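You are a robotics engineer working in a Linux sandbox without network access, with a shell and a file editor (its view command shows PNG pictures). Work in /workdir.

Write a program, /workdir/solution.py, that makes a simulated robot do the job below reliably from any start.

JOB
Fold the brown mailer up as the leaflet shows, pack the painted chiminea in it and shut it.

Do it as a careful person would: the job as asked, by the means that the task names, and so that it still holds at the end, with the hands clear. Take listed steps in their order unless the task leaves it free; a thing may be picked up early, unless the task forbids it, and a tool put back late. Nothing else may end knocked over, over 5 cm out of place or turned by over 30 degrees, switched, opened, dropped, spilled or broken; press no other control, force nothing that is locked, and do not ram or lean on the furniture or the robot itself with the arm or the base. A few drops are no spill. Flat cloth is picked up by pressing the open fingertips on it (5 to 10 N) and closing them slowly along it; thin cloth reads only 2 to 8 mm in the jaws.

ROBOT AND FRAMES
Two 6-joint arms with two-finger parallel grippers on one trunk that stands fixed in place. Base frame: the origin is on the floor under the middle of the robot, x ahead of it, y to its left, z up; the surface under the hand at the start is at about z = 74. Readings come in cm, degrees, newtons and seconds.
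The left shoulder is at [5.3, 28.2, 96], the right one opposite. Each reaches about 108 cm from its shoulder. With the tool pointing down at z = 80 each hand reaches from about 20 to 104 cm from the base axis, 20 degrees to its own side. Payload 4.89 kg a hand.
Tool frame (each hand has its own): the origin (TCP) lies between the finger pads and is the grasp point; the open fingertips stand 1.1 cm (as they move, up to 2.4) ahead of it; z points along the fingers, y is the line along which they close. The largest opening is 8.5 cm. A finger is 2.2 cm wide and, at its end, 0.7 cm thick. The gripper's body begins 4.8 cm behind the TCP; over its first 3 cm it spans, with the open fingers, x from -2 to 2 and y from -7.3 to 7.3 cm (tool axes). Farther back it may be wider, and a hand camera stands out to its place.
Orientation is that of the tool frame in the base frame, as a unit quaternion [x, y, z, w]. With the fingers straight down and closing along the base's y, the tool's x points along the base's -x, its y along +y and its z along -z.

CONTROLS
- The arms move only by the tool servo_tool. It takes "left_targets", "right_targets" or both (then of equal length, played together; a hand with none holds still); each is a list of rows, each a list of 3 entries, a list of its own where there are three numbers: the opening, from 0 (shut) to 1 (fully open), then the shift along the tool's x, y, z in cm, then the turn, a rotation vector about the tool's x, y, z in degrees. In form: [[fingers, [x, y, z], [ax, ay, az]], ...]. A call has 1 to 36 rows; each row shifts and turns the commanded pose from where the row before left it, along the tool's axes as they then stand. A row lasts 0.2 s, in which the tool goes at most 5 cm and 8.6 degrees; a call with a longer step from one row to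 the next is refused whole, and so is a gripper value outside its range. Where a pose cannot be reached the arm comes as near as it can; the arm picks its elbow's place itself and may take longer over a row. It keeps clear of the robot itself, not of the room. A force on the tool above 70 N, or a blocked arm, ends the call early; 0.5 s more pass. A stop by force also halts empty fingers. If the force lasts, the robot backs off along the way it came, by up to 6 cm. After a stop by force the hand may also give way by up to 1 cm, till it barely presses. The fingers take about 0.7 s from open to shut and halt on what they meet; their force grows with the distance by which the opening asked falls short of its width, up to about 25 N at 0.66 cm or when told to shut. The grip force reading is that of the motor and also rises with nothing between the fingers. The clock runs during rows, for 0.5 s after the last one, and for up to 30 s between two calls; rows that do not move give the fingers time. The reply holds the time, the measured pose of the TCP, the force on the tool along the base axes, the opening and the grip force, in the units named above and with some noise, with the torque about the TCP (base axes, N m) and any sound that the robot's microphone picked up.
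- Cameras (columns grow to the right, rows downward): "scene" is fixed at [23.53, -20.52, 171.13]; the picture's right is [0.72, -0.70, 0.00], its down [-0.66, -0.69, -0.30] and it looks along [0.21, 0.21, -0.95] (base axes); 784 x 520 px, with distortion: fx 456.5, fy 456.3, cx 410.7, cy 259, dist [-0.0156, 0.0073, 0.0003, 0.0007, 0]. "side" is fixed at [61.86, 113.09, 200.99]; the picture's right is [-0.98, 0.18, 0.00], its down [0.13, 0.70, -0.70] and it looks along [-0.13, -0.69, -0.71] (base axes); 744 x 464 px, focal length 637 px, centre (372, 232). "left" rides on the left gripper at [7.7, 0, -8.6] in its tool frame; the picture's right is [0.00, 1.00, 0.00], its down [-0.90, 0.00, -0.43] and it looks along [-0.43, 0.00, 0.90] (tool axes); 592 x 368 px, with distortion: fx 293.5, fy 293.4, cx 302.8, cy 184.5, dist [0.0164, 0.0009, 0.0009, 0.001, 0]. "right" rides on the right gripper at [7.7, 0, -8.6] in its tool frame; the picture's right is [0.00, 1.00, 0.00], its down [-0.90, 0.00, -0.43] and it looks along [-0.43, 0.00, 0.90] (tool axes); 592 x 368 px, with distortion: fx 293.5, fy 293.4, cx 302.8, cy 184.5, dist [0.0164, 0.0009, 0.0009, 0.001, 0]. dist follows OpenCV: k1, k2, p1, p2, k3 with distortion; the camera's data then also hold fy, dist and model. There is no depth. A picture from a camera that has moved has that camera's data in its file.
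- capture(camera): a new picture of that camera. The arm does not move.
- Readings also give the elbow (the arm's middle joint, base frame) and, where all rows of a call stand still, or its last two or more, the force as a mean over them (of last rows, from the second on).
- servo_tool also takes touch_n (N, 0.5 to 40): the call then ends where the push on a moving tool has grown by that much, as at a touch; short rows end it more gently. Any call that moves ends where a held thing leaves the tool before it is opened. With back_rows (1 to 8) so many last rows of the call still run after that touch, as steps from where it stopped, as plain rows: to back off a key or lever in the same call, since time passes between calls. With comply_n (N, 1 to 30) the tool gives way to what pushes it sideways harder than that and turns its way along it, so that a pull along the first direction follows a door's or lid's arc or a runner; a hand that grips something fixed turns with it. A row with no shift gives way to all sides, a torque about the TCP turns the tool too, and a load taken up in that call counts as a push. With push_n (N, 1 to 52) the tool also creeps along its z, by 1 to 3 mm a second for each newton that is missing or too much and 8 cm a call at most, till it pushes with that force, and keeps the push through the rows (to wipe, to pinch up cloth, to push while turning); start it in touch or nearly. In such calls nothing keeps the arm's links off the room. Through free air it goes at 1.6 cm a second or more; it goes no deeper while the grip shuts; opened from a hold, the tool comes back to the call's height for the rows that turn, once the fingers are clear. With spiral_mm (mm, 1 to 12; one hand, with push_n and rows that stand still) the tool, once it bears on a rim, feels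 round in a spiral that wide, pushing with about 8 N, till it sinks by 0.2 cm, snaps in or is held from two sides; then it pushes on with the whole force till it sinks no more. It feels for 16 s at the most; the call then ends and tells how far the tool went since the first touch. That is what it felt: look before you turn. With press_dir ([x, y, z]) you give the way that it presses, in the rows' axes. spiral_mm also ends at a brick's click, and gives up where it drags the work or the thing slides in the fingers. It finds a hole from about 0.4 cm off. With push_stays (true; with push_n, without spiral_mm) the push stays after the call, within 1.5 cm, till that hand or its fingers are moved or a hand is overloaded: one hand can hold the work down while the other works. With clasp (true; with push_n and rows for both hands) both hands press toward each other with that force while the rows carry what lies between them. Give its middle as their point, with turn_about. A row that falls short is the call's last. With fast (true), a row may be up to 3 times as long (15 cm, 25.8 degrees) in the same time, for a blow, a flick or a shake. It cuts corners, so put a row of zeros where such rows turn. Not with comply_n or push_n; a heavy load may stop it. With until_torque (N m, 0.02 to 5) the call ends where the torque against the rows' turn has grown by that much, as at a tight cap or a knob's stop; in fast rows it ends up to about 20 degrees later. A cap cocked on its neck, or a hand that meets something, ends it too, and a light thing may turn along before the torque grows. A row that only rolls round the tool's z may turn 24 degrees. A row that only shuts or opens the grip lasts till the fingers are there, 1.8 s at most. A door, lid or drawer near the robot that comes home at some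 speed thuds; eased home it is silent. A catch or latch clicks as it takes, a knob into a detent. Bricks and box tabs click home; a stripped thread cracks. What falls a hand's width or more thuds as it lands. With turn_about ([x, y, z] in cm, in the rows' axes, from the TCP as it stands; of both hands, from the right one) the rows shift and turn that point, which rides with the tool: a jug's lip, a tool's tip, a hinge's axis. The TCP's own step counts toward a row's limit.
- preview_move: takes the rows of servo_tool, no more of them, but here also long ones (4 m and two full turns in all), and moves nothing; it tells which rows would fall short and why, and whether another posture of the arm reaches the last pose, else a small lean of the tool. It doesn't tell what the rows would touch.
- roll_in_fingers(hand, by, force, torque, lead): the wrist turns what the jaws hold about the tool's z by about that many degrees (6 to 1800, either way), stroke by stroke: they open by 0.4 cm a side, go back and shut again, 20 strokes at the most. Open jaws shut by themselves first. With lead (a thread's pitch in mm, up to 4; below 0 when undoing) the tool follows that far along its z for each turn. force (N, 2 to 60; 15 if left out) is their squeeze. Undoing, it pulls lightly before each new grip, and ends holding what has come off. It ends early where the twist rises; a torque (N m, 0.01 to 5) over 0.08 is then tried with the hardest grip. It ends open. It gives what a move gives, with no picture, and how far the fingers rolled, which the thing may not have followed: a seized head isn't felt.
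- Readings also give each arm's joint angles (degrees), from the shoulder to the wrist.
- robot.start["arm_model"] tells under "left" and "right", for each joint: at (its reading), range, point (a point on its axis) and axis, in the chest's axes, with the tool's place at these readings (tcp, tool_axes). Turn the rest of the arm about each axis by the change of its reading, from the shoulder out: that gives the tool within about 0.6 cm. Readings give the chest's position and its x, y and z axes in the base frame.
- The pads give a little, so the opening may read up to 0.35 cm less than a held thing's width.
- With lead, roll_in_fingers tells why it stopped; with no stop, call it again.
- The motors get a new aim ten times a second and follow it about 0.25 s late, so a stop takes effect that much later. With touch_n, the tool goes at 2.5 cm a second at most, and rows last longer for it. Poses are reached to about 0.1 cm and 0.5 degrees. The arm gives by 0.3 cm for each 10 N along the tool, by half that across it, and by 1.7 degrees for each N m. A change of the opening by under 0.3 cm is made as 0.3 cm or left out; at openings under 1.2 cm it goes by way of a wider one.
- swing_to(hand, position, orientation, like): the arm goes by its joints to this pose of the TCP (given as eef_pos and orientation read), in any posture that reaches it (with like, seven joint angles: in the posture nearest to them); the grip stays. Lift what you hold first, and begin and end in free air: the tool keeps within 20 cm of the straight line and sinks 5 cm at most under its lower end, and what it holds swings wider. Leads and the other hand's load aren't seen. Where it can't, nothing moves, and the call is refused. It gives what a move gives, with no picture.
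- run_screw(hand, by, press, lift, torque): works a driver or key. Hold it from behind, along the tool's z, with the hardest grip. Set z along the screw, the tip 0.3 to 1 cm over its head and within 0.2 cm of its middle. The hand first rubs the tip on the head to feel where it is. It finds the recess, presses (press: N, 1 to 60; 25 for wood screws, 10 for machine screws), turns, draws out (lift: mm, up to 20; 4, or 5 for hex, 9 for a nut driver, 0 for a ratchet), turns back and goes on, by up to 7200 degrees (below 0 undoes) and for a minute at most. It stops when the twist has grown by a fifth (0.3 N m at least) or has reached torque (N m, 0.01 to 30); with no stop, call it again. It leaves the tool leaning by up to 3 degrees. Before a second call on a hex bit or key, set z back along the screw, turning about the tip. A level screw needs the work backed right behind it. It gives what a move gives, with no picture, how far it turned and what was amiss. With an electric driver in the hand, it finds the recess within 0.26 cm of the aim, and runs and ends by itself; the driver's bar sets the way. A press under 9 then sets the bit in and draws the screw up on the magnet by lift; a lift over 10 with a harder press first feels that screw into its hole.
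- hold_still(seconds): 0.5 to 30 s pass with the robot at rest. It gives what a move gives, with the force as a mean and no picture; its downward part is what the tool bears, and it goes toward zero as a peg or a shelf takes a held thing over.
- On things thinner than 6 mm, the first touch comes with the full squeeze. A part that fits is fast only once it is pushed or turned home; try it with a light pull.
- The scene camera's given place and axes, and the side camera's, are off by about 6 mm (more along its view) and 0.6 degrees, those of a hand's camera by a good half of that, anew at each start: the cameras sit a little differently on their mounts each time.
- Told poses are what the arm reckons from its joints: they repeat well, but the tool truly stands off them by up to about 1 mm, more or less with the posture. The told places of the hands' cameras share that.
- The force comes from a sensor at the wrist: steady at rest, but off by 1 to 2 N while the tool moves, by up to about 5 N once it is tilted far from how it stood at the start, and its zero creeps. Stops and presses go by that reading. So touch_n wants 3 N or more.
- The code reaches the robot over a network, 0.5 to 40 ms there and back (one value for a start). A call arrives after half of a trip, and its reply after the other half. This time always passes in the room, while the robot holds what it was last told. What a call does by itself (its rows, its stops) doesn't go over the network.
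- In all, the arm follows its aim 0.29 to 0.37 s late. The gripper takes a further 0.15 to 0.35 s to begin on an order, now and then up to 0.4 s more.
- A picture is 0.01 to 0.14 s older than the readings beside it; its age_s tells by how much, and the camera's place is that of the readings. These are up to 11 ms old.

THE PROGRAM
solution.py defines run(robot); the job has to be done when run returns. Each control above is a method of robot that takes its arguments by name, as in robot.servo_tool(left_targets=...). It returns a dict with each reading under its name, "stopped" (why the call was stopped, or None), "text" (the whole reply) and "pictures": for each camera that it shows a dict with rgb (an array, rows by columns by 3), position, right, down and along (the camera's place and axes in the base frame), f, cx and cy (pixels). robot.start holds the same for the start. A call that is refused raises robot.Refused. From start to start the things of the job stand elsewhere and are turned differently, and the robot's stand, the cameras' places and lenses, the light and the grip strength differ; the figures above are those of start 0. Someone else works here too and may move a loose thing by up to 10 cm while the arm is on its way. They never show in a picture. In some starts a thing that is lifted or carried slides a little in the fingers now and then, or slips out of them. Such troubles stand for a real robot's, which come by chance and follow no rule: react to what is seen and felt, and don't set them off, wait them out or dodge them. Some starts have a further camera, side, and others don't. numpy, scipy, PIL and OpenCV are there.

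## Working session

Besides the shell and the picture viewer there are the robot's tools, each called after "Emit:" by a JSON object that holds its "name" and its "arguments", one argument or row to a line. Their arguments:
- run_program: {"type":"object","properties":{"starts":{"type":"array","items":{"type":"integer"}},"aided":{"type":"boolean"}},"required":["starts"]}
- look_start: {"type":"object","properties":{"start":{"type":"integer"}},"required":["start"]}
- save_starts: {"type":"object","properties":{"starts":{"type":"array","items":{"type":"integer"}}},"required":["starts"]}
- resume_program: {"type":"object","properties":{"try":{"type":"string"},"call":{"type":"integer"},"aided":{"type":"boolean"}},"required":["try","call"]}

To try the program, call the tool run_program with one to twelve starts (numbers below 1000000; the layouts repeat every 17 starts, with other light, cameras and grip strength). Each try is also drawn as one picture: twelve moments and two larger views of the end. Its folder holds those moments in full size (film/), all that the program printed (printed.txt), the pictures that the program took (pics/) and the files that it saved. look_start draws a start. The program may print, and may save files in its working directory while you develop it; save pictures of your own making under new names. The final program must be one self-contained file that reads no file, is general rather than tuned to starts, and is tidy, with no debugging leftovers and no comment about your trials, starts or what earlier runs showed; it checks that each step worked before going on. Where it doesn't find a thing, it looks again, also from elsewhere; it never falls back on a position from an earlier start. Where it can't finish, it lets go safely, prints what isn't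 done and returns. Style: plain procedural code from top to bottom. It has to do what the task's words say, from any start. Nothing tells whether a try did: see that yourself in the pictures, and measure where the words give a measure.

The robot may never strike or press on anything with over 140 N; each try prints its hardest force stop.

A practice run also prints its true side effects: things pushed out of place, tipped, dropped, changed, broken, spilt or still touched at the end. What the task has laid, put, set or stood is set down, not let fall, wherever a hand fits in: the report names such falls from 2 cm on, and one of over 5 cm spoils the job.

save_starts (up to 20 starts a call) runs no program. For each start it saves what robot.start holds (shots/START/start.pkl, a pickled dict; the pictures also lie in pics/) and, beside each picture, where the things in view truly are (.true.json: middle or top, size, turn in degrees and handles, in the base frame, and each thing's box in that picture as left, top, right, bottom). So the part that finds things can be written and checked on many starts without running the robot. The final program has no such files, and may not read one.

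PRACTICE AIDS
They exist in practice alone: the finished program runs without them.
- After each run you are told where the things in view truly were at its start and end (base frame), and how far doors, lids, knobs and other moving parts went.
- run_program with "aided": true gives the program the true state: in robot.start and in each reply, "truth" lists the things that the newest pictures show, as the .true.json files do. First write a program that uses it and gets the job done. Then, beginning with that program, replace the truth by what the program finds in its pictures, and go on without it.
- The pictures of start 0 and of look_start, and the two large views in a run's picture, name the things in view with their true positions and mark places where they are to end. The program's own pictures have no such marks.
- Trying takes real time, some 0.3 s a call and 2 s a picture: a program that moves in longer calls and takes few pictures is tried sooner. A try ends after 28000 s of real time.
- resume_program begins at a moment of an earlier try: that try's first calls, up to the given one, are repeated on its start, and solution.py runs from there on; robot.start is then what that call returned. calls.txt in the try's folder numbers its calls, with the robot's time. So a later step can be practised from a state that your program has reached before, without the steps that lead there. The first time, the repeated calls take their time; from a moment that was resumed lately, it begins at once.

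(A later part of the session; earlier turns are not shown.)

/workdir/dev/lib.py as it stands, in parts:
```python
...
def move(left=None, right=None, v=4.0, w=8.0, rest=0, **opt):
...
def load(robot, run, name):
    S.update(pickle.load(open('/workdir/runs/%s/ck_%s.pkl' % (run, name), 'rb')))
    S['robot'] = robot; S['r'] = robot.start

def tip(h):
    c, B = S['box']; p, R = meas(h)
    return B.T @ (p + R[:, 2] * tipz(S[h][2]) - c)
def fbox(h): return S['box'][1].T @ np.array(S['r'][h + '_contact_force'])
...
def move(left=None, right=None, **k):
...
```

```bash
cd /workdir; ls; cat dev/lib.py
```

```text
dev
pics
runs
shots
solution.py
start0
import numpy as np, cv2, pickle, os, sys
from scipy.spatial.transform import Rotation as Rot
np.set_printoptions(precision=2, suppress=True, linewidth=200)
A = lambda *v: np.array(v, float)
S = {}
HANDS = ('left', 'right')
DOWN = np.diag([-1., 1, -1])
def rot(ax, deg): return Rot.from_euler(ax, deg, degrees=True).as_matrix()
def unit(v): return np.asarray(v, float) / np.linalg.norm(v)
def frame(z, y):
    z = unit(z); y = unit(np.asarray(y, float) - z * (z @ y))
    return np.column_stack([np.cross(y, z), y, z])
def meas(h):
    r = S['r']
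    return np.array(r[h + '_eef_pos'], float), Rot.from_quat(r[h + '_orientation']).as_matrix()
def sync(h):
    S[h] = (*meas(h), S[h][2] if h in S else S['r'][h + '_grip_width'] / 8.5)
def init(robot):
    S['robot'] = robot; S['r'] = robot.start; S['n'] = 0; S['truth'] = {}
    note(robot.start); S['arm'] = robot.start.get('arm_model')
    for h in HANDS: sync(h)
def note(r):
    for t in r.get('truth', []) or []:
        t = dict(t); t['n'] = S['n']; S['truth'][t['name']] = t
def call(name, **k):
    S['n'] += 1
    r = getattr(S['robot'], name)(**k)
    note(r)
    ex = [l for l in extra(r) if l.strip()]
    if ex and name != 'capture': print('   #%d' % S['n'], *ex)
    open('log.txt', 'a').write('#%d %s %s\n%s\n' % (S['n'], name, {a: b for a, b in k.items() if 'targets' not in a}, r['text']))
    if 'left_eef_pos' in r: S['r'] = r
    return r
def cap(c): return call('capture', camera=c)['pictures'][c]
def ang(R0, R1): return np.degrees(np.linalg.norm(Rot.from_matrix(R0.T @ R1).as_rotvec()))
def move(left=None, right=None, v=4.0, w=8.0, rest=0, **opt):
    paths = {h: p for h, p in (('left', left), ('right', right)) if p is not None}
    m = max(map(len, paths.values()))
    rows = {h: [] for h in paths}
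    cur = {h: S[h] for h in paths}
    for i in range(m):
        nxt = {h: p[min(i, len(p) - 1)] for h, p in paths.items()}
        n = int(max(1, *[np.ceil(max(np.linalg.norm(nxt[h][0] - cur[h][0]) / v, ang(cur[h][1], nxt[h][1]) / w) - 1e-6) for h in paths]))
        for h in paths:
            (p0, R0, g0), (p1, R1, g1) = cur[h], nxt[h]
            rv = Rot.from_matrix(R0.T @ R1).as_rotvec() / n
            Rc = R0
            for k in range(n):
                rows[h].append([float(np.clip(g1, 0, 1)), (Rc.T @ (p1 - p0) / n).tolist(), np.degrees(rv).tolist()])
                Rc = Rc @ Rot.from_rotvec(rv).as_matrix()
        cur = nxt
    for h in paths: rows[h] += [[rows[h][-1][0], [0, 0, 0], [0, 0, 0]]] * rest
    N = len(next(iter(rows.values())))
    for i in range(0, N, 36):
        r = call('servo_tool', **{h + '_targets': rows[h][i:i + 36] for h in paths}, **opt)
        short = 'out of reach' in r['text']
        if r['stopped'] or short: break
    for h in paths: S[h] = cur[h]
    if r['stopped'] or short or 'push_n' in opt or 'comply_n' in opt:
        for h in paths: sync(h)
    r['bad'] = short or (bool(r['stopped']) and 'as much as was asked' not in r['stopped'])
    return r
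def extra(r):
    return [l for l in r['text'].split('\n') if not l.startswith(('time_s', 'left_', 'right_', 'chest', 'truth')) and 'joints allow' not in l and 'stops so far' not in l and 'as much as was asked' not in l]
SHORT = {'front wall': 'F', 'back wall': 'B', 'lid': 'lid', 'tuck flap': 'tuck', 'left front ear': 'LFe', 'right front ear': 'RFe', 'left back ear': 'LBe', 'right back ear': 'RBe',
         'left outer wall': 'Lo', 'left wall top': 'Lt', 'left inner wall': 'Li', 'right outer wall': 'Ro', 'right wall top': 'Rt', 'right inner wall': 'Ri', 'left lid wing': 'Lw', 'right lid wing': 'Rw'}
def angles():
    T = S['truth']; out = []
    for k, s in SHORT.items():
        t = T.get('brown mailer ' + k)
        if t and abs(t['now']) > 0.9: out.append('%s=%.0f%s' % (s, t['now'], '' if t['n'] == S['n'] else '?'))
    m = T.get('brown mailer')
    if m: out.append('box %s %s t%s%s' % (m['centre'], m['yaw'], m['tilt'], '' if m['n'] == S['n'] else '?'))
    return ' '.join(out)
def show(tag='', hands=HANDS):
    r = S['r']
    print('%d %s t=%.1f' % (S['n'], tag, r['time_s']), *['| %s d%s F%s w%.2f' % (h[0], meas(h)[0] - S[h][0], np.array(r[h + '_contact_force']), r[h + '_grip_width']) for h in hands], '|', angles())
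def truebox():
    m = S['truth']['brown mailer']
    S['box'] = (A(m['centre'][0], m['centre'][1], 74.0), rot('z', m['yaw']))
def tipz(g):
    return np.interp(g, (0, .1, .25, .5, .75, 1), (2.38, 2.43, 2.42, 2.24, 1.79, 1.09))
def at(p, R, g=0., off=(0, 0, 0)):
    """pose that puts the point `off` (tool axes, from the middle of the fingertips) at box point p"""
    c, B = S['box']; Rw = B @ R
    return (c + B @ A(*p) - Rw @ (A(*off) + A(0, 0, tipz(g))), Rw, g)
def shifted(h, d, g=None):
    p, R, g0 = S[h]
    return (p + A(*d), R, g0 if g is None else g)
def save(name):
    d = {k: v for k, v in S.items() if k != 'robot'}
    pickle.dump(d, open('ck_%s.pkl' % name, 'wb')); print('CHECKPOINT', name, 'call', S['n'])
def load(robot, run, name):
    S.update(pickle.load(open('/workdir/runs/%s/ck_%s.pkl' % (run, name), 'rb')))
    S['robot'] = robot; S['r'] = robot.start

def tip(h):
    c, B = S['box']; p, R = meas(h)
    return B.T @ (p + R[:, 2] * tipz(S[h][2]) - c)
def fbox(h): return S['box'][1].T @ np.array(S['r'][h + '_contact_force'])
def show(tag='', hands=HANDS):
    r = S['r']
    f = lambda v, d=2: ','.join('%.*f' % (d, x) for x in v)
    print('%d %s t=%.0f' % (S['n'], tag, r['time_s']), *['| %s (%s) F(%s) w%.2f' % (h[0], f(tip(h)), f(fbox(h), 1), r[h + '_grip_width']) for h in hands], '|', angles())
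def press(h, n=15, rest=6):
    return move(**{h: [S[h]]}, rest=rest, push_n=n, push_stays=True, press_dir=list(S[h][1].T @ A(0, 0, -1)))
def bd(*d): return S['box'][1] @ A(*d)
def drag(h, c1, yaw1, n=8, v=1, w=3):
    truebox()
    c0,B0=S['box']; p,R,g=S[h]; B1=rot('z',yaw1); c1=A(*c1,74)
    return move(**{h:[(c1+B1@B0.T@(p-c0),B1@B0.T@R,g)]},v=v,w=w,push_n=n,press_dir=list(R.T@A(0,0,-1)))

def lean(theta, az, roll=0):
    """fingers down, body leaning by theta toward azimuth az (box axes); roll 0: camera on the upper side"""
    return rot('z', az) @ rot('y', theta) @ DOWN @ rot('z', roll)

def _prism(poly, xw, step=.12):
    P = np.array(poly, float); out = []
    for a, b in zip(P, np.roll(P, -1, 0)):
        for t in np.linspace(0, 1, max(2, int(np.linalg.norm(b - a) / step) + 1)):
            q = a + (b - a) * t
            out += [(x, q[0], q[1]) for x in (-xw, 0, xw)]
    return out
def _link(a, b, r, xw):
    a, b = A(*a), A(*b); d = unit(b - a) * r; n = A(-d[1], d[0])
    return _prism([a - d, a - .7 * d + .7 * n, a + n, b + n, b + .7 * d + .7 * n, b + d, b + .7 * d - .7 * n, b - n, a - n, a - .7 * d - .7 * n], xw, .3)
_G = {}
def grip_points(g):
    """points on the gripper, tool axes, from the middle of the fingertips"""
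    if g in _G: return _G[g]
    h = 4.25 * g; T = tipz(g)
    f = _prism([(h, 0), (h + .43, 0), (h + .7, -.35), (h + .7, -4.3), (h, -4.3)], 1.1)
    f += _prism([(h + .7, -.4), (h + 1.3, -1.0), (h + 1.3, -4.3), (h + .7, -4.3)], .75)
    f += _prism([(h + .1, -4.2), (h + 1.5, -4.1), (h + 3.0, -4.8), (h + 3.1, -5.8), (h + .1, -5.8)], 1.3, .3)
    f += _link((h + .8, -5.1), (1.3, -9.2 - T), .6, 1.9)
    e = (np.interp(g, (0, .5, 1), (5.8, 6.4, 6.5)), np.interp(g, (0, .5, 1), (-7.1, -8.3, -9.7)) - T)
    f += _link((h + 2.6, -5.3), e, .6, 1.2)
    f = np.array(f); f = np.vstack([f, f * A(1, -1, 1)])
    b = _prism([(-2.5, -4.8), (2.5, -4.8), (4.2, -8.5), (-4.2, -8.5)], 2.0, .4)
    b += [(3.8 * np.cos(a), 3.8 * np.sin(a), z) for a in np.linspace(0, 6.28, 24) for z in np.arange(-9.5, -21, -1)]
    b += [(x, y, z) for x in np.linspace(-5.5, -3.3, 3) for y in np.linspace(-1.6, 1.6, 4) for z in np.linspace(-13, -8.3, 5)]
    b += [tuple(A(7.7, 0, -8.6) + a * A(-.43, 0, .9) + c * A(.9, 0, .43) + A(0, y, 0)) for a in np.linspace(-3.6, 0.2, 5) for c in np.linspace(-1.3, 1.3, 4) for y in np.linspace(-1.4, 1.4, 4)]
    _G[g] = np.vstack([f, np.array(b) - A(0, 0, T)])
    return _G[g]
def push_pose(hinge, u0, n0, phi, L, s, r, R, g=0., span=(-99, 99), gap=0., t=.14):
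    """tip at radius r and s along the hinge, just touching the outer face of a panel of length L folded by phi from u0 toward n0"""
    u0, n0 = A(*u0), A(*n0); a = np.radians(phi)
    u = u0 * np.cos(a) + n0 * np.sin(a); n = n0 * np.cos(a) - u0 * np.sin(a); e = np.abs(np.cross(u0, n0))
    P = grip_points(g) @ R.T
    m = (P @ u + r <= L) & (P @ e + s >= span[0]) & (P @ e + s <= span[1])
    return at(A(*hinge) + e * s + u * r - n * ((P[m] @ n).max() + t + gap), R, g)
def push_pose(hinge, u0, n0, phi, L, s, depth, R, g=0., span=(-99, 99), gap=0., t=.14):
    """fingertips `depth` past the free edge and s along the hinge, just touching the outer face of a panel of length L folded by phi from u0 toward n0"""
    u0, n0 = A(*u0), A(*n0); a = np.radians(phi)
    u = u0 * np.cos(a) + n0 * np.sin(a); n = n0 * np.cos(a) - u0 * np.sin(a); e = np.abs(np.cross(u0, n0))
    z = unit((R[:, 2] @ u, R[:, 2] @ n))
    m = unit(A(z[1], -z[0]) + A(0, 1)) if z[1] < 0 else A(0, 1)
    q = A(L, 0) + depth * (z if z[1] < 0 else A(-1, 0))
    P = grip_points(g) @ R.T
    P = P[(P @ e + s >= span[0]) & (P @ e + s <= span[1])]
    Q = np.column_stack([P @ u, P @ n]) + q
    mm = np.where(np.abs(m) < 1e-6, 1e-6, m)
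    t0, t1 = (A(0, -t) - Q) / mm, (A(L, t) - Q) / mm
    lo, hi = np.minimum(t0, t1).max(1), np.maximum(t0, t1).min(1)
    q = q + m * (lo[lo <= hi].min() - gap)
    return at(A(*hinge) + e * s + u * q[0] + n * q[1], R, g)

def fk(h, q):
    m = S['arm'][h]; R = np.eye(3); t = np.zeros(3); pts = []; axes = []
    for i in range(7):
        a, p = A(*m['axis'][i]), A(*m['point'][i]) + A(0, 0, 96)
        pts.append(R @ p + t); axes.append(R @ a)
        if i != 2:
            Q = Rot.from_rotvec(unit(a) * np.radians(q[i] - m['at'][i])).as_matrix()
            t = t + R @ (p - Q @ p); R = R @ Q
    return R @ (A(*m['tcp']) + A(0, 0, 96)) + t, R @ np.array(m['tool_axes']).T, np.array(pts), np.array(axes)
def ik(h, p, R, q):
    q = np.array(q, float)
    for _ in range(60):
        p1, R1, pts, axes = fk(h, q)
        e = np.r_[p - p1, 30 * Rot.from_matrix(R @ R1.T).as_rotvec()]
        if np.linalg.norm(e) < .02: break
        J = np.vstack([np.cross(axes, p1 - pts).T, 30 * axes.T])
        d = J.T @ np.linalg.solve(J @ J.T + .5 * np.eye(6), e)
        q += np.degrees(d * min(1, .3 / np.abs(d).max()))
    return q, np.linalg.norm(e)
def joints(h): return A(*S['r'][h + '_joint angles'])
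def solve(h, p, R, q=None):
    q = joints(h) if q is None else q
    p0, R0 = fk(h, q)[:2]
    tilt = Rot.align_vectors([R[:, 2]], [R0[:, 2]])[0]
    for t in (.25, .5, .75, 1):
        q, e = ik(h, p0 + (p - p0) * t, Rot.from_rotvec(tilt.as_rotvec() * t).as_matrix() @ R0, q)
    M = fk(h, q)[1].T @ R
    q[6] -= np.degrees(np.arctan2(M[1, 0], M[0, 0]))
    q, e = ik(h, p, R, q)
    q[6] = (q[6] + 180) % 360 - 180
    return q, e
def way(h, pose, n=6):
    """straight way for the TCP with the wrist turning inside its range"""
    p0, R0, g0 = S[h]; p1, R1, g1 = pose
    q0 = joints(h); q1 = solve(h, p1, R1)[0]
    return [(p0 + (p1 - p0) * t, fk(h, q0 + (q1 - q0) * t)[1], g1) for t in np.arange(1, n) / n] + [pose]
def go(left=None, right=None, **k):
    return move(**{h: way(h, w) for h, w in (('left', left), ('right', right)) if w is not None}, **k)

def raw(*names):
    T = S['truth']; inv = {v: k for k, v in SHORT.items()}
    return ' '.join('%s=%s' % (n, T['brown mailer ' + inv[n]]['now']) for n in names if 'brown mailer ' + inv[n] in T)
def boxyaw(): B = S['box'][1]; return np.degrees(np.arctan2(B[1, 0], B[0, 0]))
def side_roll(az):
    """+-90: the roll that leaves the camera toward the robot"""
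    return 90 if np.sin(np.radians(az + boxyaw())) > 0 else -90
def blade(E, az, th, u, z, g=1.):
    """lower finger's inner tip edge at u outside of edge point E, its heel z above the table"""
    r = side_roll(az); d = A(np.cos(np.radians(az)), np.sin(np.radians(az)))
    return at((*(A(*E) + d * u), z + .43 * np.sin(np.radians(th))), lean(th, az, r), g, (0, np.sign(r) * 4.25 * g, 0))
def lift_off(h, dz=6, g=None):
    move(**{h: [shifted(h, (0, 0, dz), g)]}, rest=2); sync(h)
def hold(h, pt, R, n=6, g=0., off=(0, 0, 0), z=.28):
    go(**{h: at((*pt, z + 6), R, g, off)})
    move(**{h: [at((*pt, z + .6), R, g, off)]}, v=3, rest=2)
    move(**{h: [at((*pt, z - .5), R, g, off)]}, v=.15, touch_n=3)
    press(h, n)
from scipy.spatial import cKDTree
def cloud(pose):
    p, R, g = pose; g = round(g, 2)
    return (grip_points(g)[::3] + A(0, 0, tipz(g))) @ R.T + p
def gap(a, b): return cKDTree(cloud(a)).query(cloud(b))[0].min()
_move = move
def move(left=None, right=None, **k):
    L, R = left or [S['left']], right or [S['right']]
    for i in range(max(len(L), len(R))):
        a, b = L[min(i, len(L) - 1)], R[min(i, len(R) - 1)]
        if np.linalg.norm(a[0] - b[0]) < 30:
            d = gap(a, b)
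            if d < .6: print('   !! hands %.1f apart at waypoint %d of call %d' % (d, i, S['n'] + 1)); break
    return _move(left, right, **k)

def preview(h, path):
    rows = []; p0, R0, g = S[h]
    for p1, R1, g in path:
        rows.append([g, (R0.T @ (p1 - p0)).tolist(), np.degrees(Rot.from_matrix(R0.T @ R1).as_rotvec()).tolist()]); p0, R0 = p1, R1
    return S['robot'].preview_move(**{h + '_targets': rows})
```

```bash
cd /workdir; cat dev/stages.py; cat solution.py; cat dev/mont.py; cat dev/vis.py; ls runs 2>/dev/null | tail -5
```

```text
from lib import *
def d2(az): return A(np.cos(np.radians(az)), np.sin(np.radians(az)), 0)
UP = A(0, 0, 1)
def other(h): return 'left' if h == 'right' else 'right'
def transit(h, pose, z=14, **k):
    """up, across and down"""
    p0, R0, g0 = S[h]; p1, R1, g1 = pose; top = max(74 + z, p1[2])
    if p0[2] < top - .5: move(**{h: [(A(p0[0], p0[1], top), R0, g0)]})
    move(**{h: way(h, (A(p1[0], p1[1], top), R1, g1)) + [pose]}, rest=2, **k)
def hold(h, pt, R, n=22, g=0., z=.28, top=14):
    low = (grip_points(g) @ R.T)[:, 2].min()
    transit(h, at((*pt, z - low + .7), R, g), top)
    move(**{h: [at((*pt, z - low - .5), R, g)]}, v=.15, touch_n=3)
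    press(h, n)
def lead(p, az, th, roll, g):
    """flat side of the fingers leading against az, their leading tip edge at p"""
    return at(p, lean(th, az, roll), g, (1.1 if roll == 0 else -1.1, 0, 0))
def turn_up(h, E, az, L, roll, g=.5, top=45, bite=.25, names=(), ztop=14, th=-2):
    d = d2(az); E = A(*E, 0); P = lambda u, z: lead(E + d * u + UP * z, az, th, roll, g)
    transit(h, P(.8, .6), ztop)
    move(**{h: [P(.8, -.4)]}, v=.15, touch_n=3)
    z0 = tip(h)[2] - 1.1 * np.sin(np.radians(-th)) - .03
    move(**{h: [P(.7, z0)]}, rest=1)
    move(**{h: [P(-.8, z0)]}, v=.1, touch_n=4)
    u0 = (tip(h) - E) @ d - 1.1
    r = L + min(u0, 0) * 0 - bite
    move(**{h: [P(u0 - bite, z0)] + [P(u0 + r * np.cos(a) - L, z0 + r * np.sin(a)) for a in np.radians(np.linspace(0, top, 8)[1:])]})
    out = 'turn_up z0=%.2f u0=%.2f F%s %s' % (z0, u0, fbox(h).round(1), raw(*names))
    move(**{h: [P(u0 + 1.2, z0 + r * np.sin(np.radians(top)))]}, rest=2)
    print(S['n'], out, '-> free', raw(*names))
def against(H, az, L, phi, depth, th, roll, g):
    """leading tip edge pushing a panel of length L hinged at H and folded by phi"""
    d = d2(az); a = np.radians(phi); t = np.radians(th)
    u = d * np.cos(a) + UP * np.sin(a); n = d * np.sin(a) - UP * np.cos(a)
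    e = A(*H, .14) + u * L + n * .14
    p = e - depth * (u if phi > 90 - th else d * np.sin(t) + UP * np.cos(t))
    return lead(p, az, th, roll, g)
def carry(h, c1, yaw1, via=None, **k):
    """move the gripped box to centre c1, yaw1"""
    c0, B0 = S['box']; p, R, g = S[h]; y0 = boxyaw(); K = A(0, 4.1, 0)
    K0 = c0 + B0 @ K; K1 = A(*c1, 74) + rot('z', yaw1) @ K
    path = []
    def pose(Kw, yaw):
        B = rot('z', yaw); c = Kw - B @ K
        return (c + B @ B0.T @ (p - c0), B @ B0.T @ R, g)
    Kv = K1 if via is None else A(*via, 74)
    path = [pose(Kv, y0)] + [pose(Kv, y) for y in np.linspace(y0, yaw1, int(abs(yaw1 - y0) / 8) + 2)[1:]] + [pose(K1, yaw1)]
    r = move(**{h: path}, v=2.5, w=7, rest=2, **k)
    S['box'] = (A(*c1, 74), rot('z', yaw1))
    return r
def boxerr():
    m = S['truth']['brown mailer']; c, B = S['box']
    return 'err %s %.0f' % ((B.T @ (A(*m['centre']) - c))[:2].round(1), m['yaw'] - boxyaw())
def park_chim(to, yaw1):
    t = S['truth']['painted chiminea']; c = A(*t['centre'][:2], 74); n = d2(t['yaw'] + 90)
    R = rot('z', t['yaw'] + 90) @ DOWN
    if R[0, 0] > 0: R = R @ rot('z', 180)
    p = c + n * 1.2 + UP * (.35 + 2.4)
    transit('right', (p + UP * 3, R, .7)); move(right=[(p, R, .7)], rest=1)
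    move(right=[(p, R, 0.)], rest=4); print('chim grip', S['r']['right_grip_width'])
    turn = (yaw1 - t['yaw'] + 90) % 180 - 90
    q = A(*to, p[2]); R1 = rot('z', turn) @ R
    move(right=[(p + UP * .8, R, 0.), (q + UP * .8, R1, 0.), (q, R1, 0.)], v=3, rest=2)
    move(right=[(q, R1, .7)], rest=3); move(right=[(q + UP * 10, R1, .7)])
def front_wall(over=148):
    truebox()
    h = 'right' if boxyaw() > -115 else 'left'; o = other(h)
    hold(o, (0, 1.5), lean(45, 90, side_roll(90)))
    turn_up(h, (0, -10.24), -90, 5.11, 180, names=['F'])
    P = lambda phi, dep, th: against((0, -5.13), -90, 5.11, phi, dep, th, 180, .5)
    move(**{h: [lead((0, -11, .3), -90, 0, 180, .5)]})
    path = [P(phi, np.interp(phi, (20, 50, 90), (1.3, 1.3, 1.6)), np.interp(phi, (60, 120), (0, 15))) for phi in np.linspace(20, over, 17)]
    move(**{h: path}); print(S['n'], 'front over', fbox(h).round(1), angles(), boxerr())
    move(**{h: [P(110, 1.6, 15), P(60, 1.3, 5), shifted(h, (0, 0, 0))][:2]}); move(**{h: [shifted(h, (0, 0, 8))]}); print('   free', angles(), boxerr())
    lift_off(o, 14)
    return h
def grip_wall(h, X=2.6, z=.8, top=14):
    R = lean(0, -90, 90)
    if (S['box'][1] @ R)[0, 0] > 0.2 or ((S['box'][1] @ R)[0, 0] > -.2 and ((S['box'][1] @ R)[1, 0] > 0) == (h == 'right')): R = lean(0, -90, -90)
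    transit(h, at((X, -5.6, 6.5), R, .55), top); move(**{h: [at((X, -5.4, z + .15), R, .55)]}, rest=1)
    move(**{h: [at((X, -5.13, z), R, 0.)]}, rest=5)
import sys; sys.path.insert(0,'/workdir/dev')
from stages import *
def run(robot):
    init(robot)
    park_chim((50,-20),0)
    cap('side')
    h=front_wall()
    save('a')
    move(left=[shifted('left',(0,12,3))])
    cap('side'); truebox()
    grip_wall(h); show('gripped',[h])
    carry(h,(30.5,15),-90); show('carried',[h]); print(boxerr())
    cap('side')
    turn_up('left',(2.6,24.6),90,4.41,0,g=.3,names=['B','lid','tuck'],top=50); print(boxerr())
    save('b'); cap('side')
import sys,glob,cv2,numpy as np,json,os
sys.path.insert(0,'/workdir/dev')
from vis import *
# usage: mont.py run cams(comma) x,y,z halfsize first last
run=glob.glob('/workdir/runs/%s*'%sys.argv[1])[0]; cams=sys.argv[2].split(',')
P=np.array(eval(sys.argv[3]),float); hs=float(sys.argv[4])
fs=[f for f in sorted(glob.glob(run+'/pics/*.png')) if f.split('_')[-1][:-4] in cams and not os.path.basename(f).startswith('000')]
if len(sys.argv)>5: fs=eval('fs[%s]'%sys.argv[5])
W=int(os.environ.get('W',400)); NC=int(os.environ.get('NC',4)); out=[]
for f in fs:
    c=load(f); im=c['rgb'][:,:,::-1]
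    if 'left' in f or 'right' in f:
        t=np.zeros((W,W,3),np.uint8); k=cv2.resize(im,(W,W*368//592),interpolation=cv2.INTER_AREA); t[:k.shape[0]]=k
    else:
        u=project(c,P); r=c['f']*hs/np.linalg.norm(P-c['position']); s=W/(2*r)
        t=cv2.warpAffine(im,np.array([[s,0,W/2-s*u[0]],[0,s,W/2-s*u[1]]]),(W,W),flags=cv2.INTER_CUBIC)
    t=((t/255.)**.7*255).astype(np.uint8)
    cv2.putText(t,os.path.basename(f)[:-4],(4,14),0,.5,(0,0,255),1); out.append(t)
NC=min(NC,len(out))
while len(out)%NC: out.append(out[0]*0)
cv2.imwrite('/tmp/a.png',np.vstack([np.hstack(out[i:i+NC]) for i in range(0,len(out),NC)]))
import cv2, json, numpy as np
def load(path):
    c=json.load(open(path.replace('.png','.json')))
    c={k:(np.array(v,float) if isinstance(v,list) else v) for k,v in c.items()}
    c['rgb']=cv2.imread(path)[:,:,::-1].copy()
    return c
def project(c,P):
    P=np.asarray(P,float)-c['position']
    z=P@c['along']; x=P@c['right']/z; y=P@c['down']/z
    if 'dist' in c:
        k1,k2,p1,p2,k3=c['dist']; r2=x*x+y*y; k=1+k1*r2+k2*r2*r2+k3*r2**3
        x,y=x*k+2*p1*x*y+p2*(r2+2*x*x), y*k+p1*(r2+2*y*y)+2*p2*x*y
    return np.stack([c['cx']+c['f']*x, c['cy']+c.get('fy',c['f'])*y],-1)
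def rect(c,ctr,yaw,xr,yr,s,z):
    xs=np.arange(xr[0],xr[1],1/s); ys=np.arange(yr[1],yr[0],-1/s)
    X,Y=np.meshgrid(xs,ys); a=np.radians(yaw)
    P=np.stack([ctr[0]+X*np.cos(a)-Y*np.sin(a),ctr[1]+X*np.sin(a)+Y*np.cos(a),np.full_like(X,z)],-1)
    uv=project(c,P).astype(np.float32)
    return cv2.remap(c['rgb'],uv[...,0],uv[...,1],cv2.INTER_CUBIC)
022_start16
023_start16
024_start9
025_start9
026_start16
```

View /workdir/start0/pics/000_scene.png

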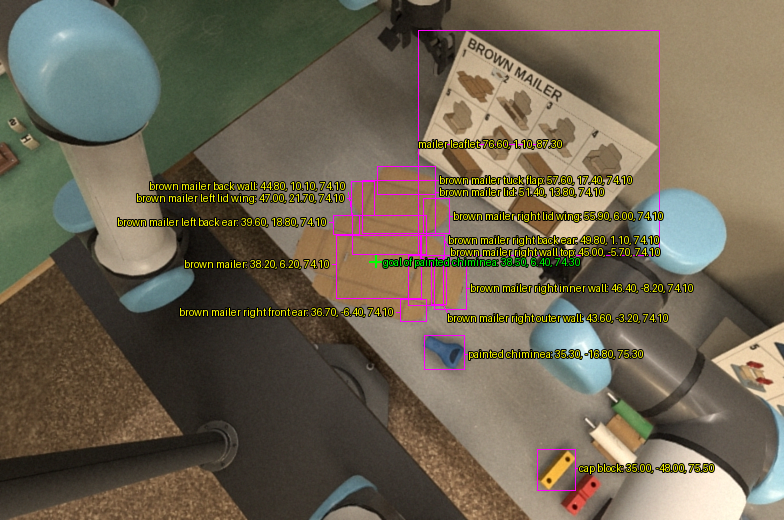

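```bash
cd /workdir; python3 - <<'E'
import json
t=json.load(open('shots/16/pics/000_scene.true.json')) if __import__('os').path.exists('shots/16/pics/000_scene.true.json') else None
import glob
print(glob.glob('shots/16/**/*',recursive=True))
for x in (t if isinstance(t,list) else t.get('things',t)): print(x)
E
ls runs/026_start16 runs/026_start16/pics; sed -n 1,30p runs/026_start16/log.txt | cut -c1-250
```

```text
['shots/16/start.pkl', 'shots/16/pics', 'shots/16/pics/000_scene.png', 'shots/16/pics/000_left.json', 'shots/16/pics/000_left.png', 'shots/16/pics/000_side.true.json', 'shots/16/pics/000_scene.json', 'shots/16/pics/000_scene.true.json', 'shots/16/pics/000_right.true.json', 'shots/16/pics/000_right.png', 'shots/16/pics/000_left.true.json', 'shots/16/pics/000_side.json', 'shots/16/pics/000_right.json', 'shots/16/pics/000_side.png']
{'name': 'brown mailer', 'centre': [30.9, 16.0, 74.1], 'size': [16.6, 10.3, 0.3], 'yaw': -79.0, 'tilt': 0, 'foot_top_z': [74.0, 74.3], 'box': [344, 297, 438, 354]}
{'name': 'painted chiminea', 'centre': [38.6, -10.2, 75.3], 'size': [5.4, 8.1, 2.6], 'yaw': -70.0, 'tilt': 0, 'foot_top_z': [74.0, 76.6], 'box': [531, 287, 561, 333]}
{'name': 'brown mailer inside', 'top': [31.3, 16.1, 74.3], 'size': [12.2, 7.6], 'yaw': -79.0}
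{'name': 'mailer leaflet', 'centre': [70.3, 26.6, 87.3], 'size': [42.0, 19.3, 26.5], 'yaw': -94.0, 'tilt': 0, 'foot_top_z': [74.0, 100.5], 'box': [262, -11, 506, 195]}
{'name': 'brown mailer right lid wing', 'centre': [47.6, 10.0, 74.1], 'handles': [[49.0, 8.6, 74.1]], 'moves': 'turns', 'axis': [-0.98, -0.18, 0.0], 'pivot': [47.0, 11.7, 74.1], 'now': 0.0, 'shut_open': [90.0, 0.0], 'box': [431, 225, 454, 270]}
{'name': 'brown mailer right back ear', 'centre': [40.2, 7.4, 74.1], 'handles': [[40.1, 5.6, 74.1]], 'moves': 'turns', 'axis': [-0.98, -0.18, 0.0], 'pivot': [40.0, 9.6, 74.1], 'now': 0.0, 'shut_open': [90.0, 0.0], 'box': [435, 272, 462, 297]}
{'name': 'brown mailer right inner wall', 'centre': [33.9, -0.3, 74.1], 'handles': [[34.2, -2.0, 74.1]], 'moves': 'turns', 'axis': [-0.98, -0.18, 0.0], 'pivot': [33.5, 2.2, 74.1], 'now': 0.0, 'shut_open': [90.0, 0.0], 'box': [470, 299, 500, 353]}
{'name': 'brown mailer right wall top', 'centre': [33.4, 2.5, 74.1], 'moves': 'turns', 'axis': [-0.98, -0.18, 0.0], 'pivot': [33.3, 2.8, 74.1], 'now': -0.0, 'shut_open': [90.0, 0.0], 'box': [466, 299, 470, 353]}
{'name': 'brown mailer left lid wing', 'centre': [44.3, 27.7, 74.1], 'handles': [[45.1, 29.5, 74.1]], 'moves': 'turns', 'axis': [0.98, 0.18, 0.0], 'pivot': [44.4, 25.9, 74.1], 'now': 0.0, 'shut_open': [90.0, 0.0], 'box': [333, 224, 357, 269]}
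{'name': 'brown mailer right outer wall', 'centre': [32.9, 5.3, 74.1], 'moves': 'turns', 'axis': [-0.98, -0.18, 0.0], 'pivot': [32.4, 7.8, 74.1], 'now': -0.0, 'shut_open': [90.0, 0.0], 'box': [438, 297, 468, 355]}
{'name': 'brown mailer tuck flap', 'centre': [52.9, 20.2, 74.1], 'handles': [[54.3, 20.4, 74.1]], 'moves': 'turns', 'axis': [0.18, -0.98, 0.0], 'pivot': [50.7, 19.7, 74.1], 'now': -0.0, 'shut_open': [90.0, 0.0], 'box': [359, 200, 429, 222]}
{'name': 'brown mailer lid', 'centre': [45.9, 18.8, 74.1], 'moves': 'turns', 'axis': [0.18, -0.98, 0.0], 'pivot': [40.9, 17.9, 74.1], 'now': -0.0, 'shut_open': [90.0, 0.0], 'box': [354, 221, 432, 271]}
{'name': 'brown mailer left back ear', 'centre': [36.4, 27.5, 74.1], 'handles': [[35.7, 29.1, 74.1]], 'moves': 'turns', 'axis': [0.98, 0.18, 0.0], 'pivot': [37.0, 25.3, 74.1], 'now': 0.0, 'shut_open': [90.0, 0.0], 'box': [324, 271, 350, 295]}
{'name': 'brown mailer back wall', 'centre': [38.5, 17.5, 74.1], 'moves': 'turns', 'axis': [0.18, -0.98, 0.0], 'pivot': [35.9, 17.0, 74.1], 'now': -0.0, 'shut_open': [90.0, 0.0], 'box': [348, 270, 436, 297]}
{'name': 'brown mailer right front ear', 'centre': [25.3, 4.6, 74.1], 'handles': [[26.0, 3.0, 74.1]], 'moves': 'turns', 'axis': [-0.98, -0.18, 0.0], 'pivot': [24.7, 6.7, 74.1], 'now': -0.0, 'shut_open': [90.0, 0.0], 'box': [436, 355, 464, 382]}
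{'name': 'brown mailer left inner wall', 'centre': [27.8, 32.3, 74.1], 'handles': [[27.5, 34.0, 74.1]], 'moves': 'turns', 'axis': [0.98, 0.18, 0.0], 'pivot': [28.3, 29.9, 74.1], 'now': -0.0, 'shut_open': [90.0, 0.0], 'box': [284, 297, 316, 350]}
runs/026_start16:
calls.txt
ck_a.pkl
ck_b.pkl
film
film.png
log.txt
pics
printed.txt
solution.py

runs/026_start16/pics:
000_left.json
000_left.png
000_right.json
000_right.png
000_scene.json
000_scene.png
000_side.json
000_side.png
009_side.json
009_side.png
031_side.json
031_side.png
038_side.json
038_side.png
047_side.json
047_side.png
#1 servo_tool {}
time_s: 2.9
left_eef_pos: [53.97, 44.97, 107.84]
left_orientation: [0.0, 1.0, 0.0, 0.0]
left_contact_force: [0.1, -0.9, 0.0]
left_mean force: [-0.02, -0.47, -0.23]
left_ft_torque: [0.14, 0.03, 0.0]
left_grip_width: 8.51
left_grasp_force: 0.0
left_joint angles: [-19.7, -3.4, 0.0, 102.7, 99.3, 90.0, -19.8]
left_elbow: [3.9, 40.49, 138.4]
right_eef_pos: [39.76, -9.73, 79.74]
right_orientation: [-0.173, 0.985, -0.001, -0.002]
right_contact_force: [-0.3, 0.0, 0.0]
right_mean force: [0.14, 0.24, -0.29]
right_ft_torque: [-0.02, -0.03, 0.01]
right_grip_width: 5.91
right_grasp_force: 0.0
right_joint angles: [27.1, 17.7, 0.0, 128.4, 145.8, 90.1, 7.2]
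right_elbow: [17.19, -35.5, 136.49]
right joints allow a turn about the tool's z of: [160.0, -180.0]
chest position: [-0.01, 0.02, 96.0]
chest axes: [[1.0, 0.0, 0.0], [0.0, 1.0, 0.0], [0.0, 0.0, 1.0]]
#2 servo_tool {}
time_s: 4.0
left_eef_pos: [53.96, 44.97, 107.84]
left_orientation: [0.0, 1.0, 0.0, 0.0]
left_contact_force: [-0.2, -0.2, 0.1]
left_ft_torque: [0.03, -0.01, 0.0]
left_grip_width: 8.51
```

```bash
cd /workdir; python3 - <<'E'
import cv2
im=cv2.imread('shots/0/pics/000_scene.png')
print(im.shape)
c=im[25:240,415:665]
cv2.imwrite('/tmp/a.png',cv2.resize(c,None,fx=4,fy=4,interpolation=cv2.INTER_CUBIC))
E
ls pics | head
```

```text
(520, 784, 3)
```

View /tmp/a.png

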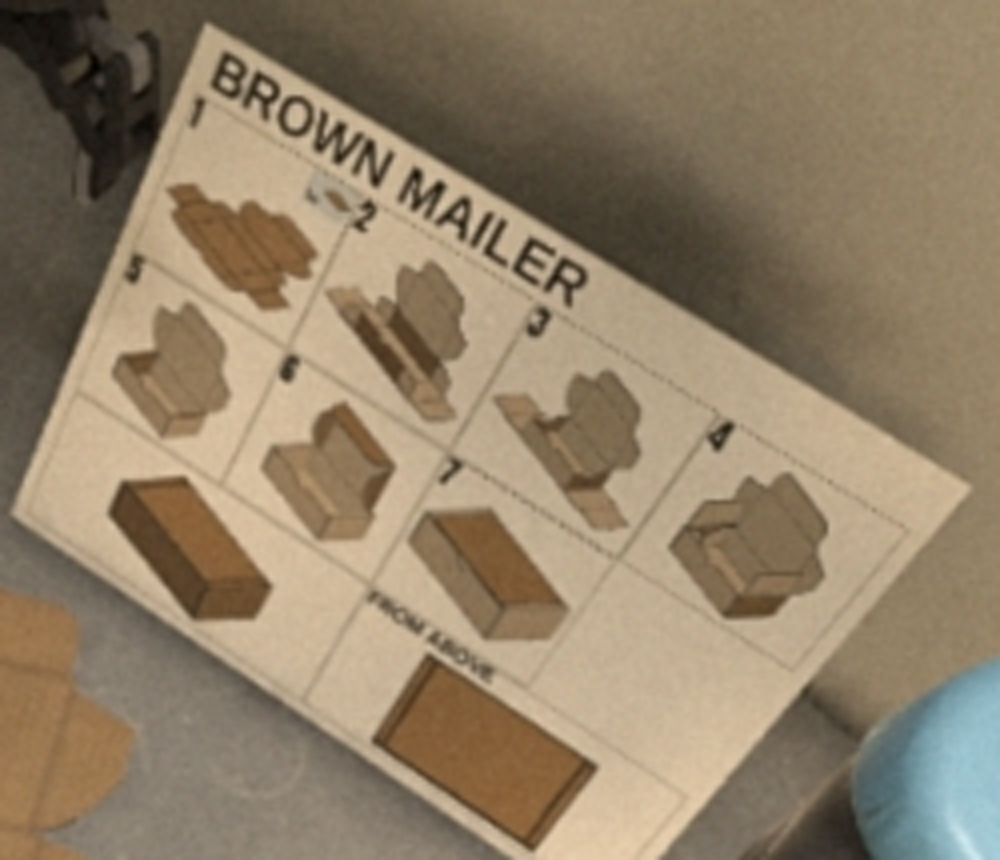

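```bash
cd /workdir; python3 - <<'E'
s=open('dev/stages.py').read()
s=s.replace("""    z0 = tip(h)[2] - 1.1 * np.sin(np.radians(-th)) - .03
    move(**{h: [P(.7, z0)]}, rest=1)
    move(**{h: [P(-.8, z0)]}, v=.1, touch_n=4)
    u0 = (tip(h) - E) @ d - 1.1
    r = L + min(u0, 0) * 0 - bite
""","""    z0 = tip(h)[2] - 1.1 * np.sin(np.radians(-th)) - .01
    move(**{h: [P(.7, z0 + .09)]}, rest=3)
    move(**{h: [P(-.8, z0 + .09)]}, v=.1, touch_n=4)
    u0 = (tip(h) - E) @ d - 1.1
    r = L - bite
    print('   edge F', fbox(h).round(1), 'u0 %.2f' % u0)
    move(**{h: [P(u0 + .25, z0 + .09), P(u0 + .25, z0)]}, rest=1)
""")
open('dev/stages.py','w').write(s)
E
```

```text
(no output)
```

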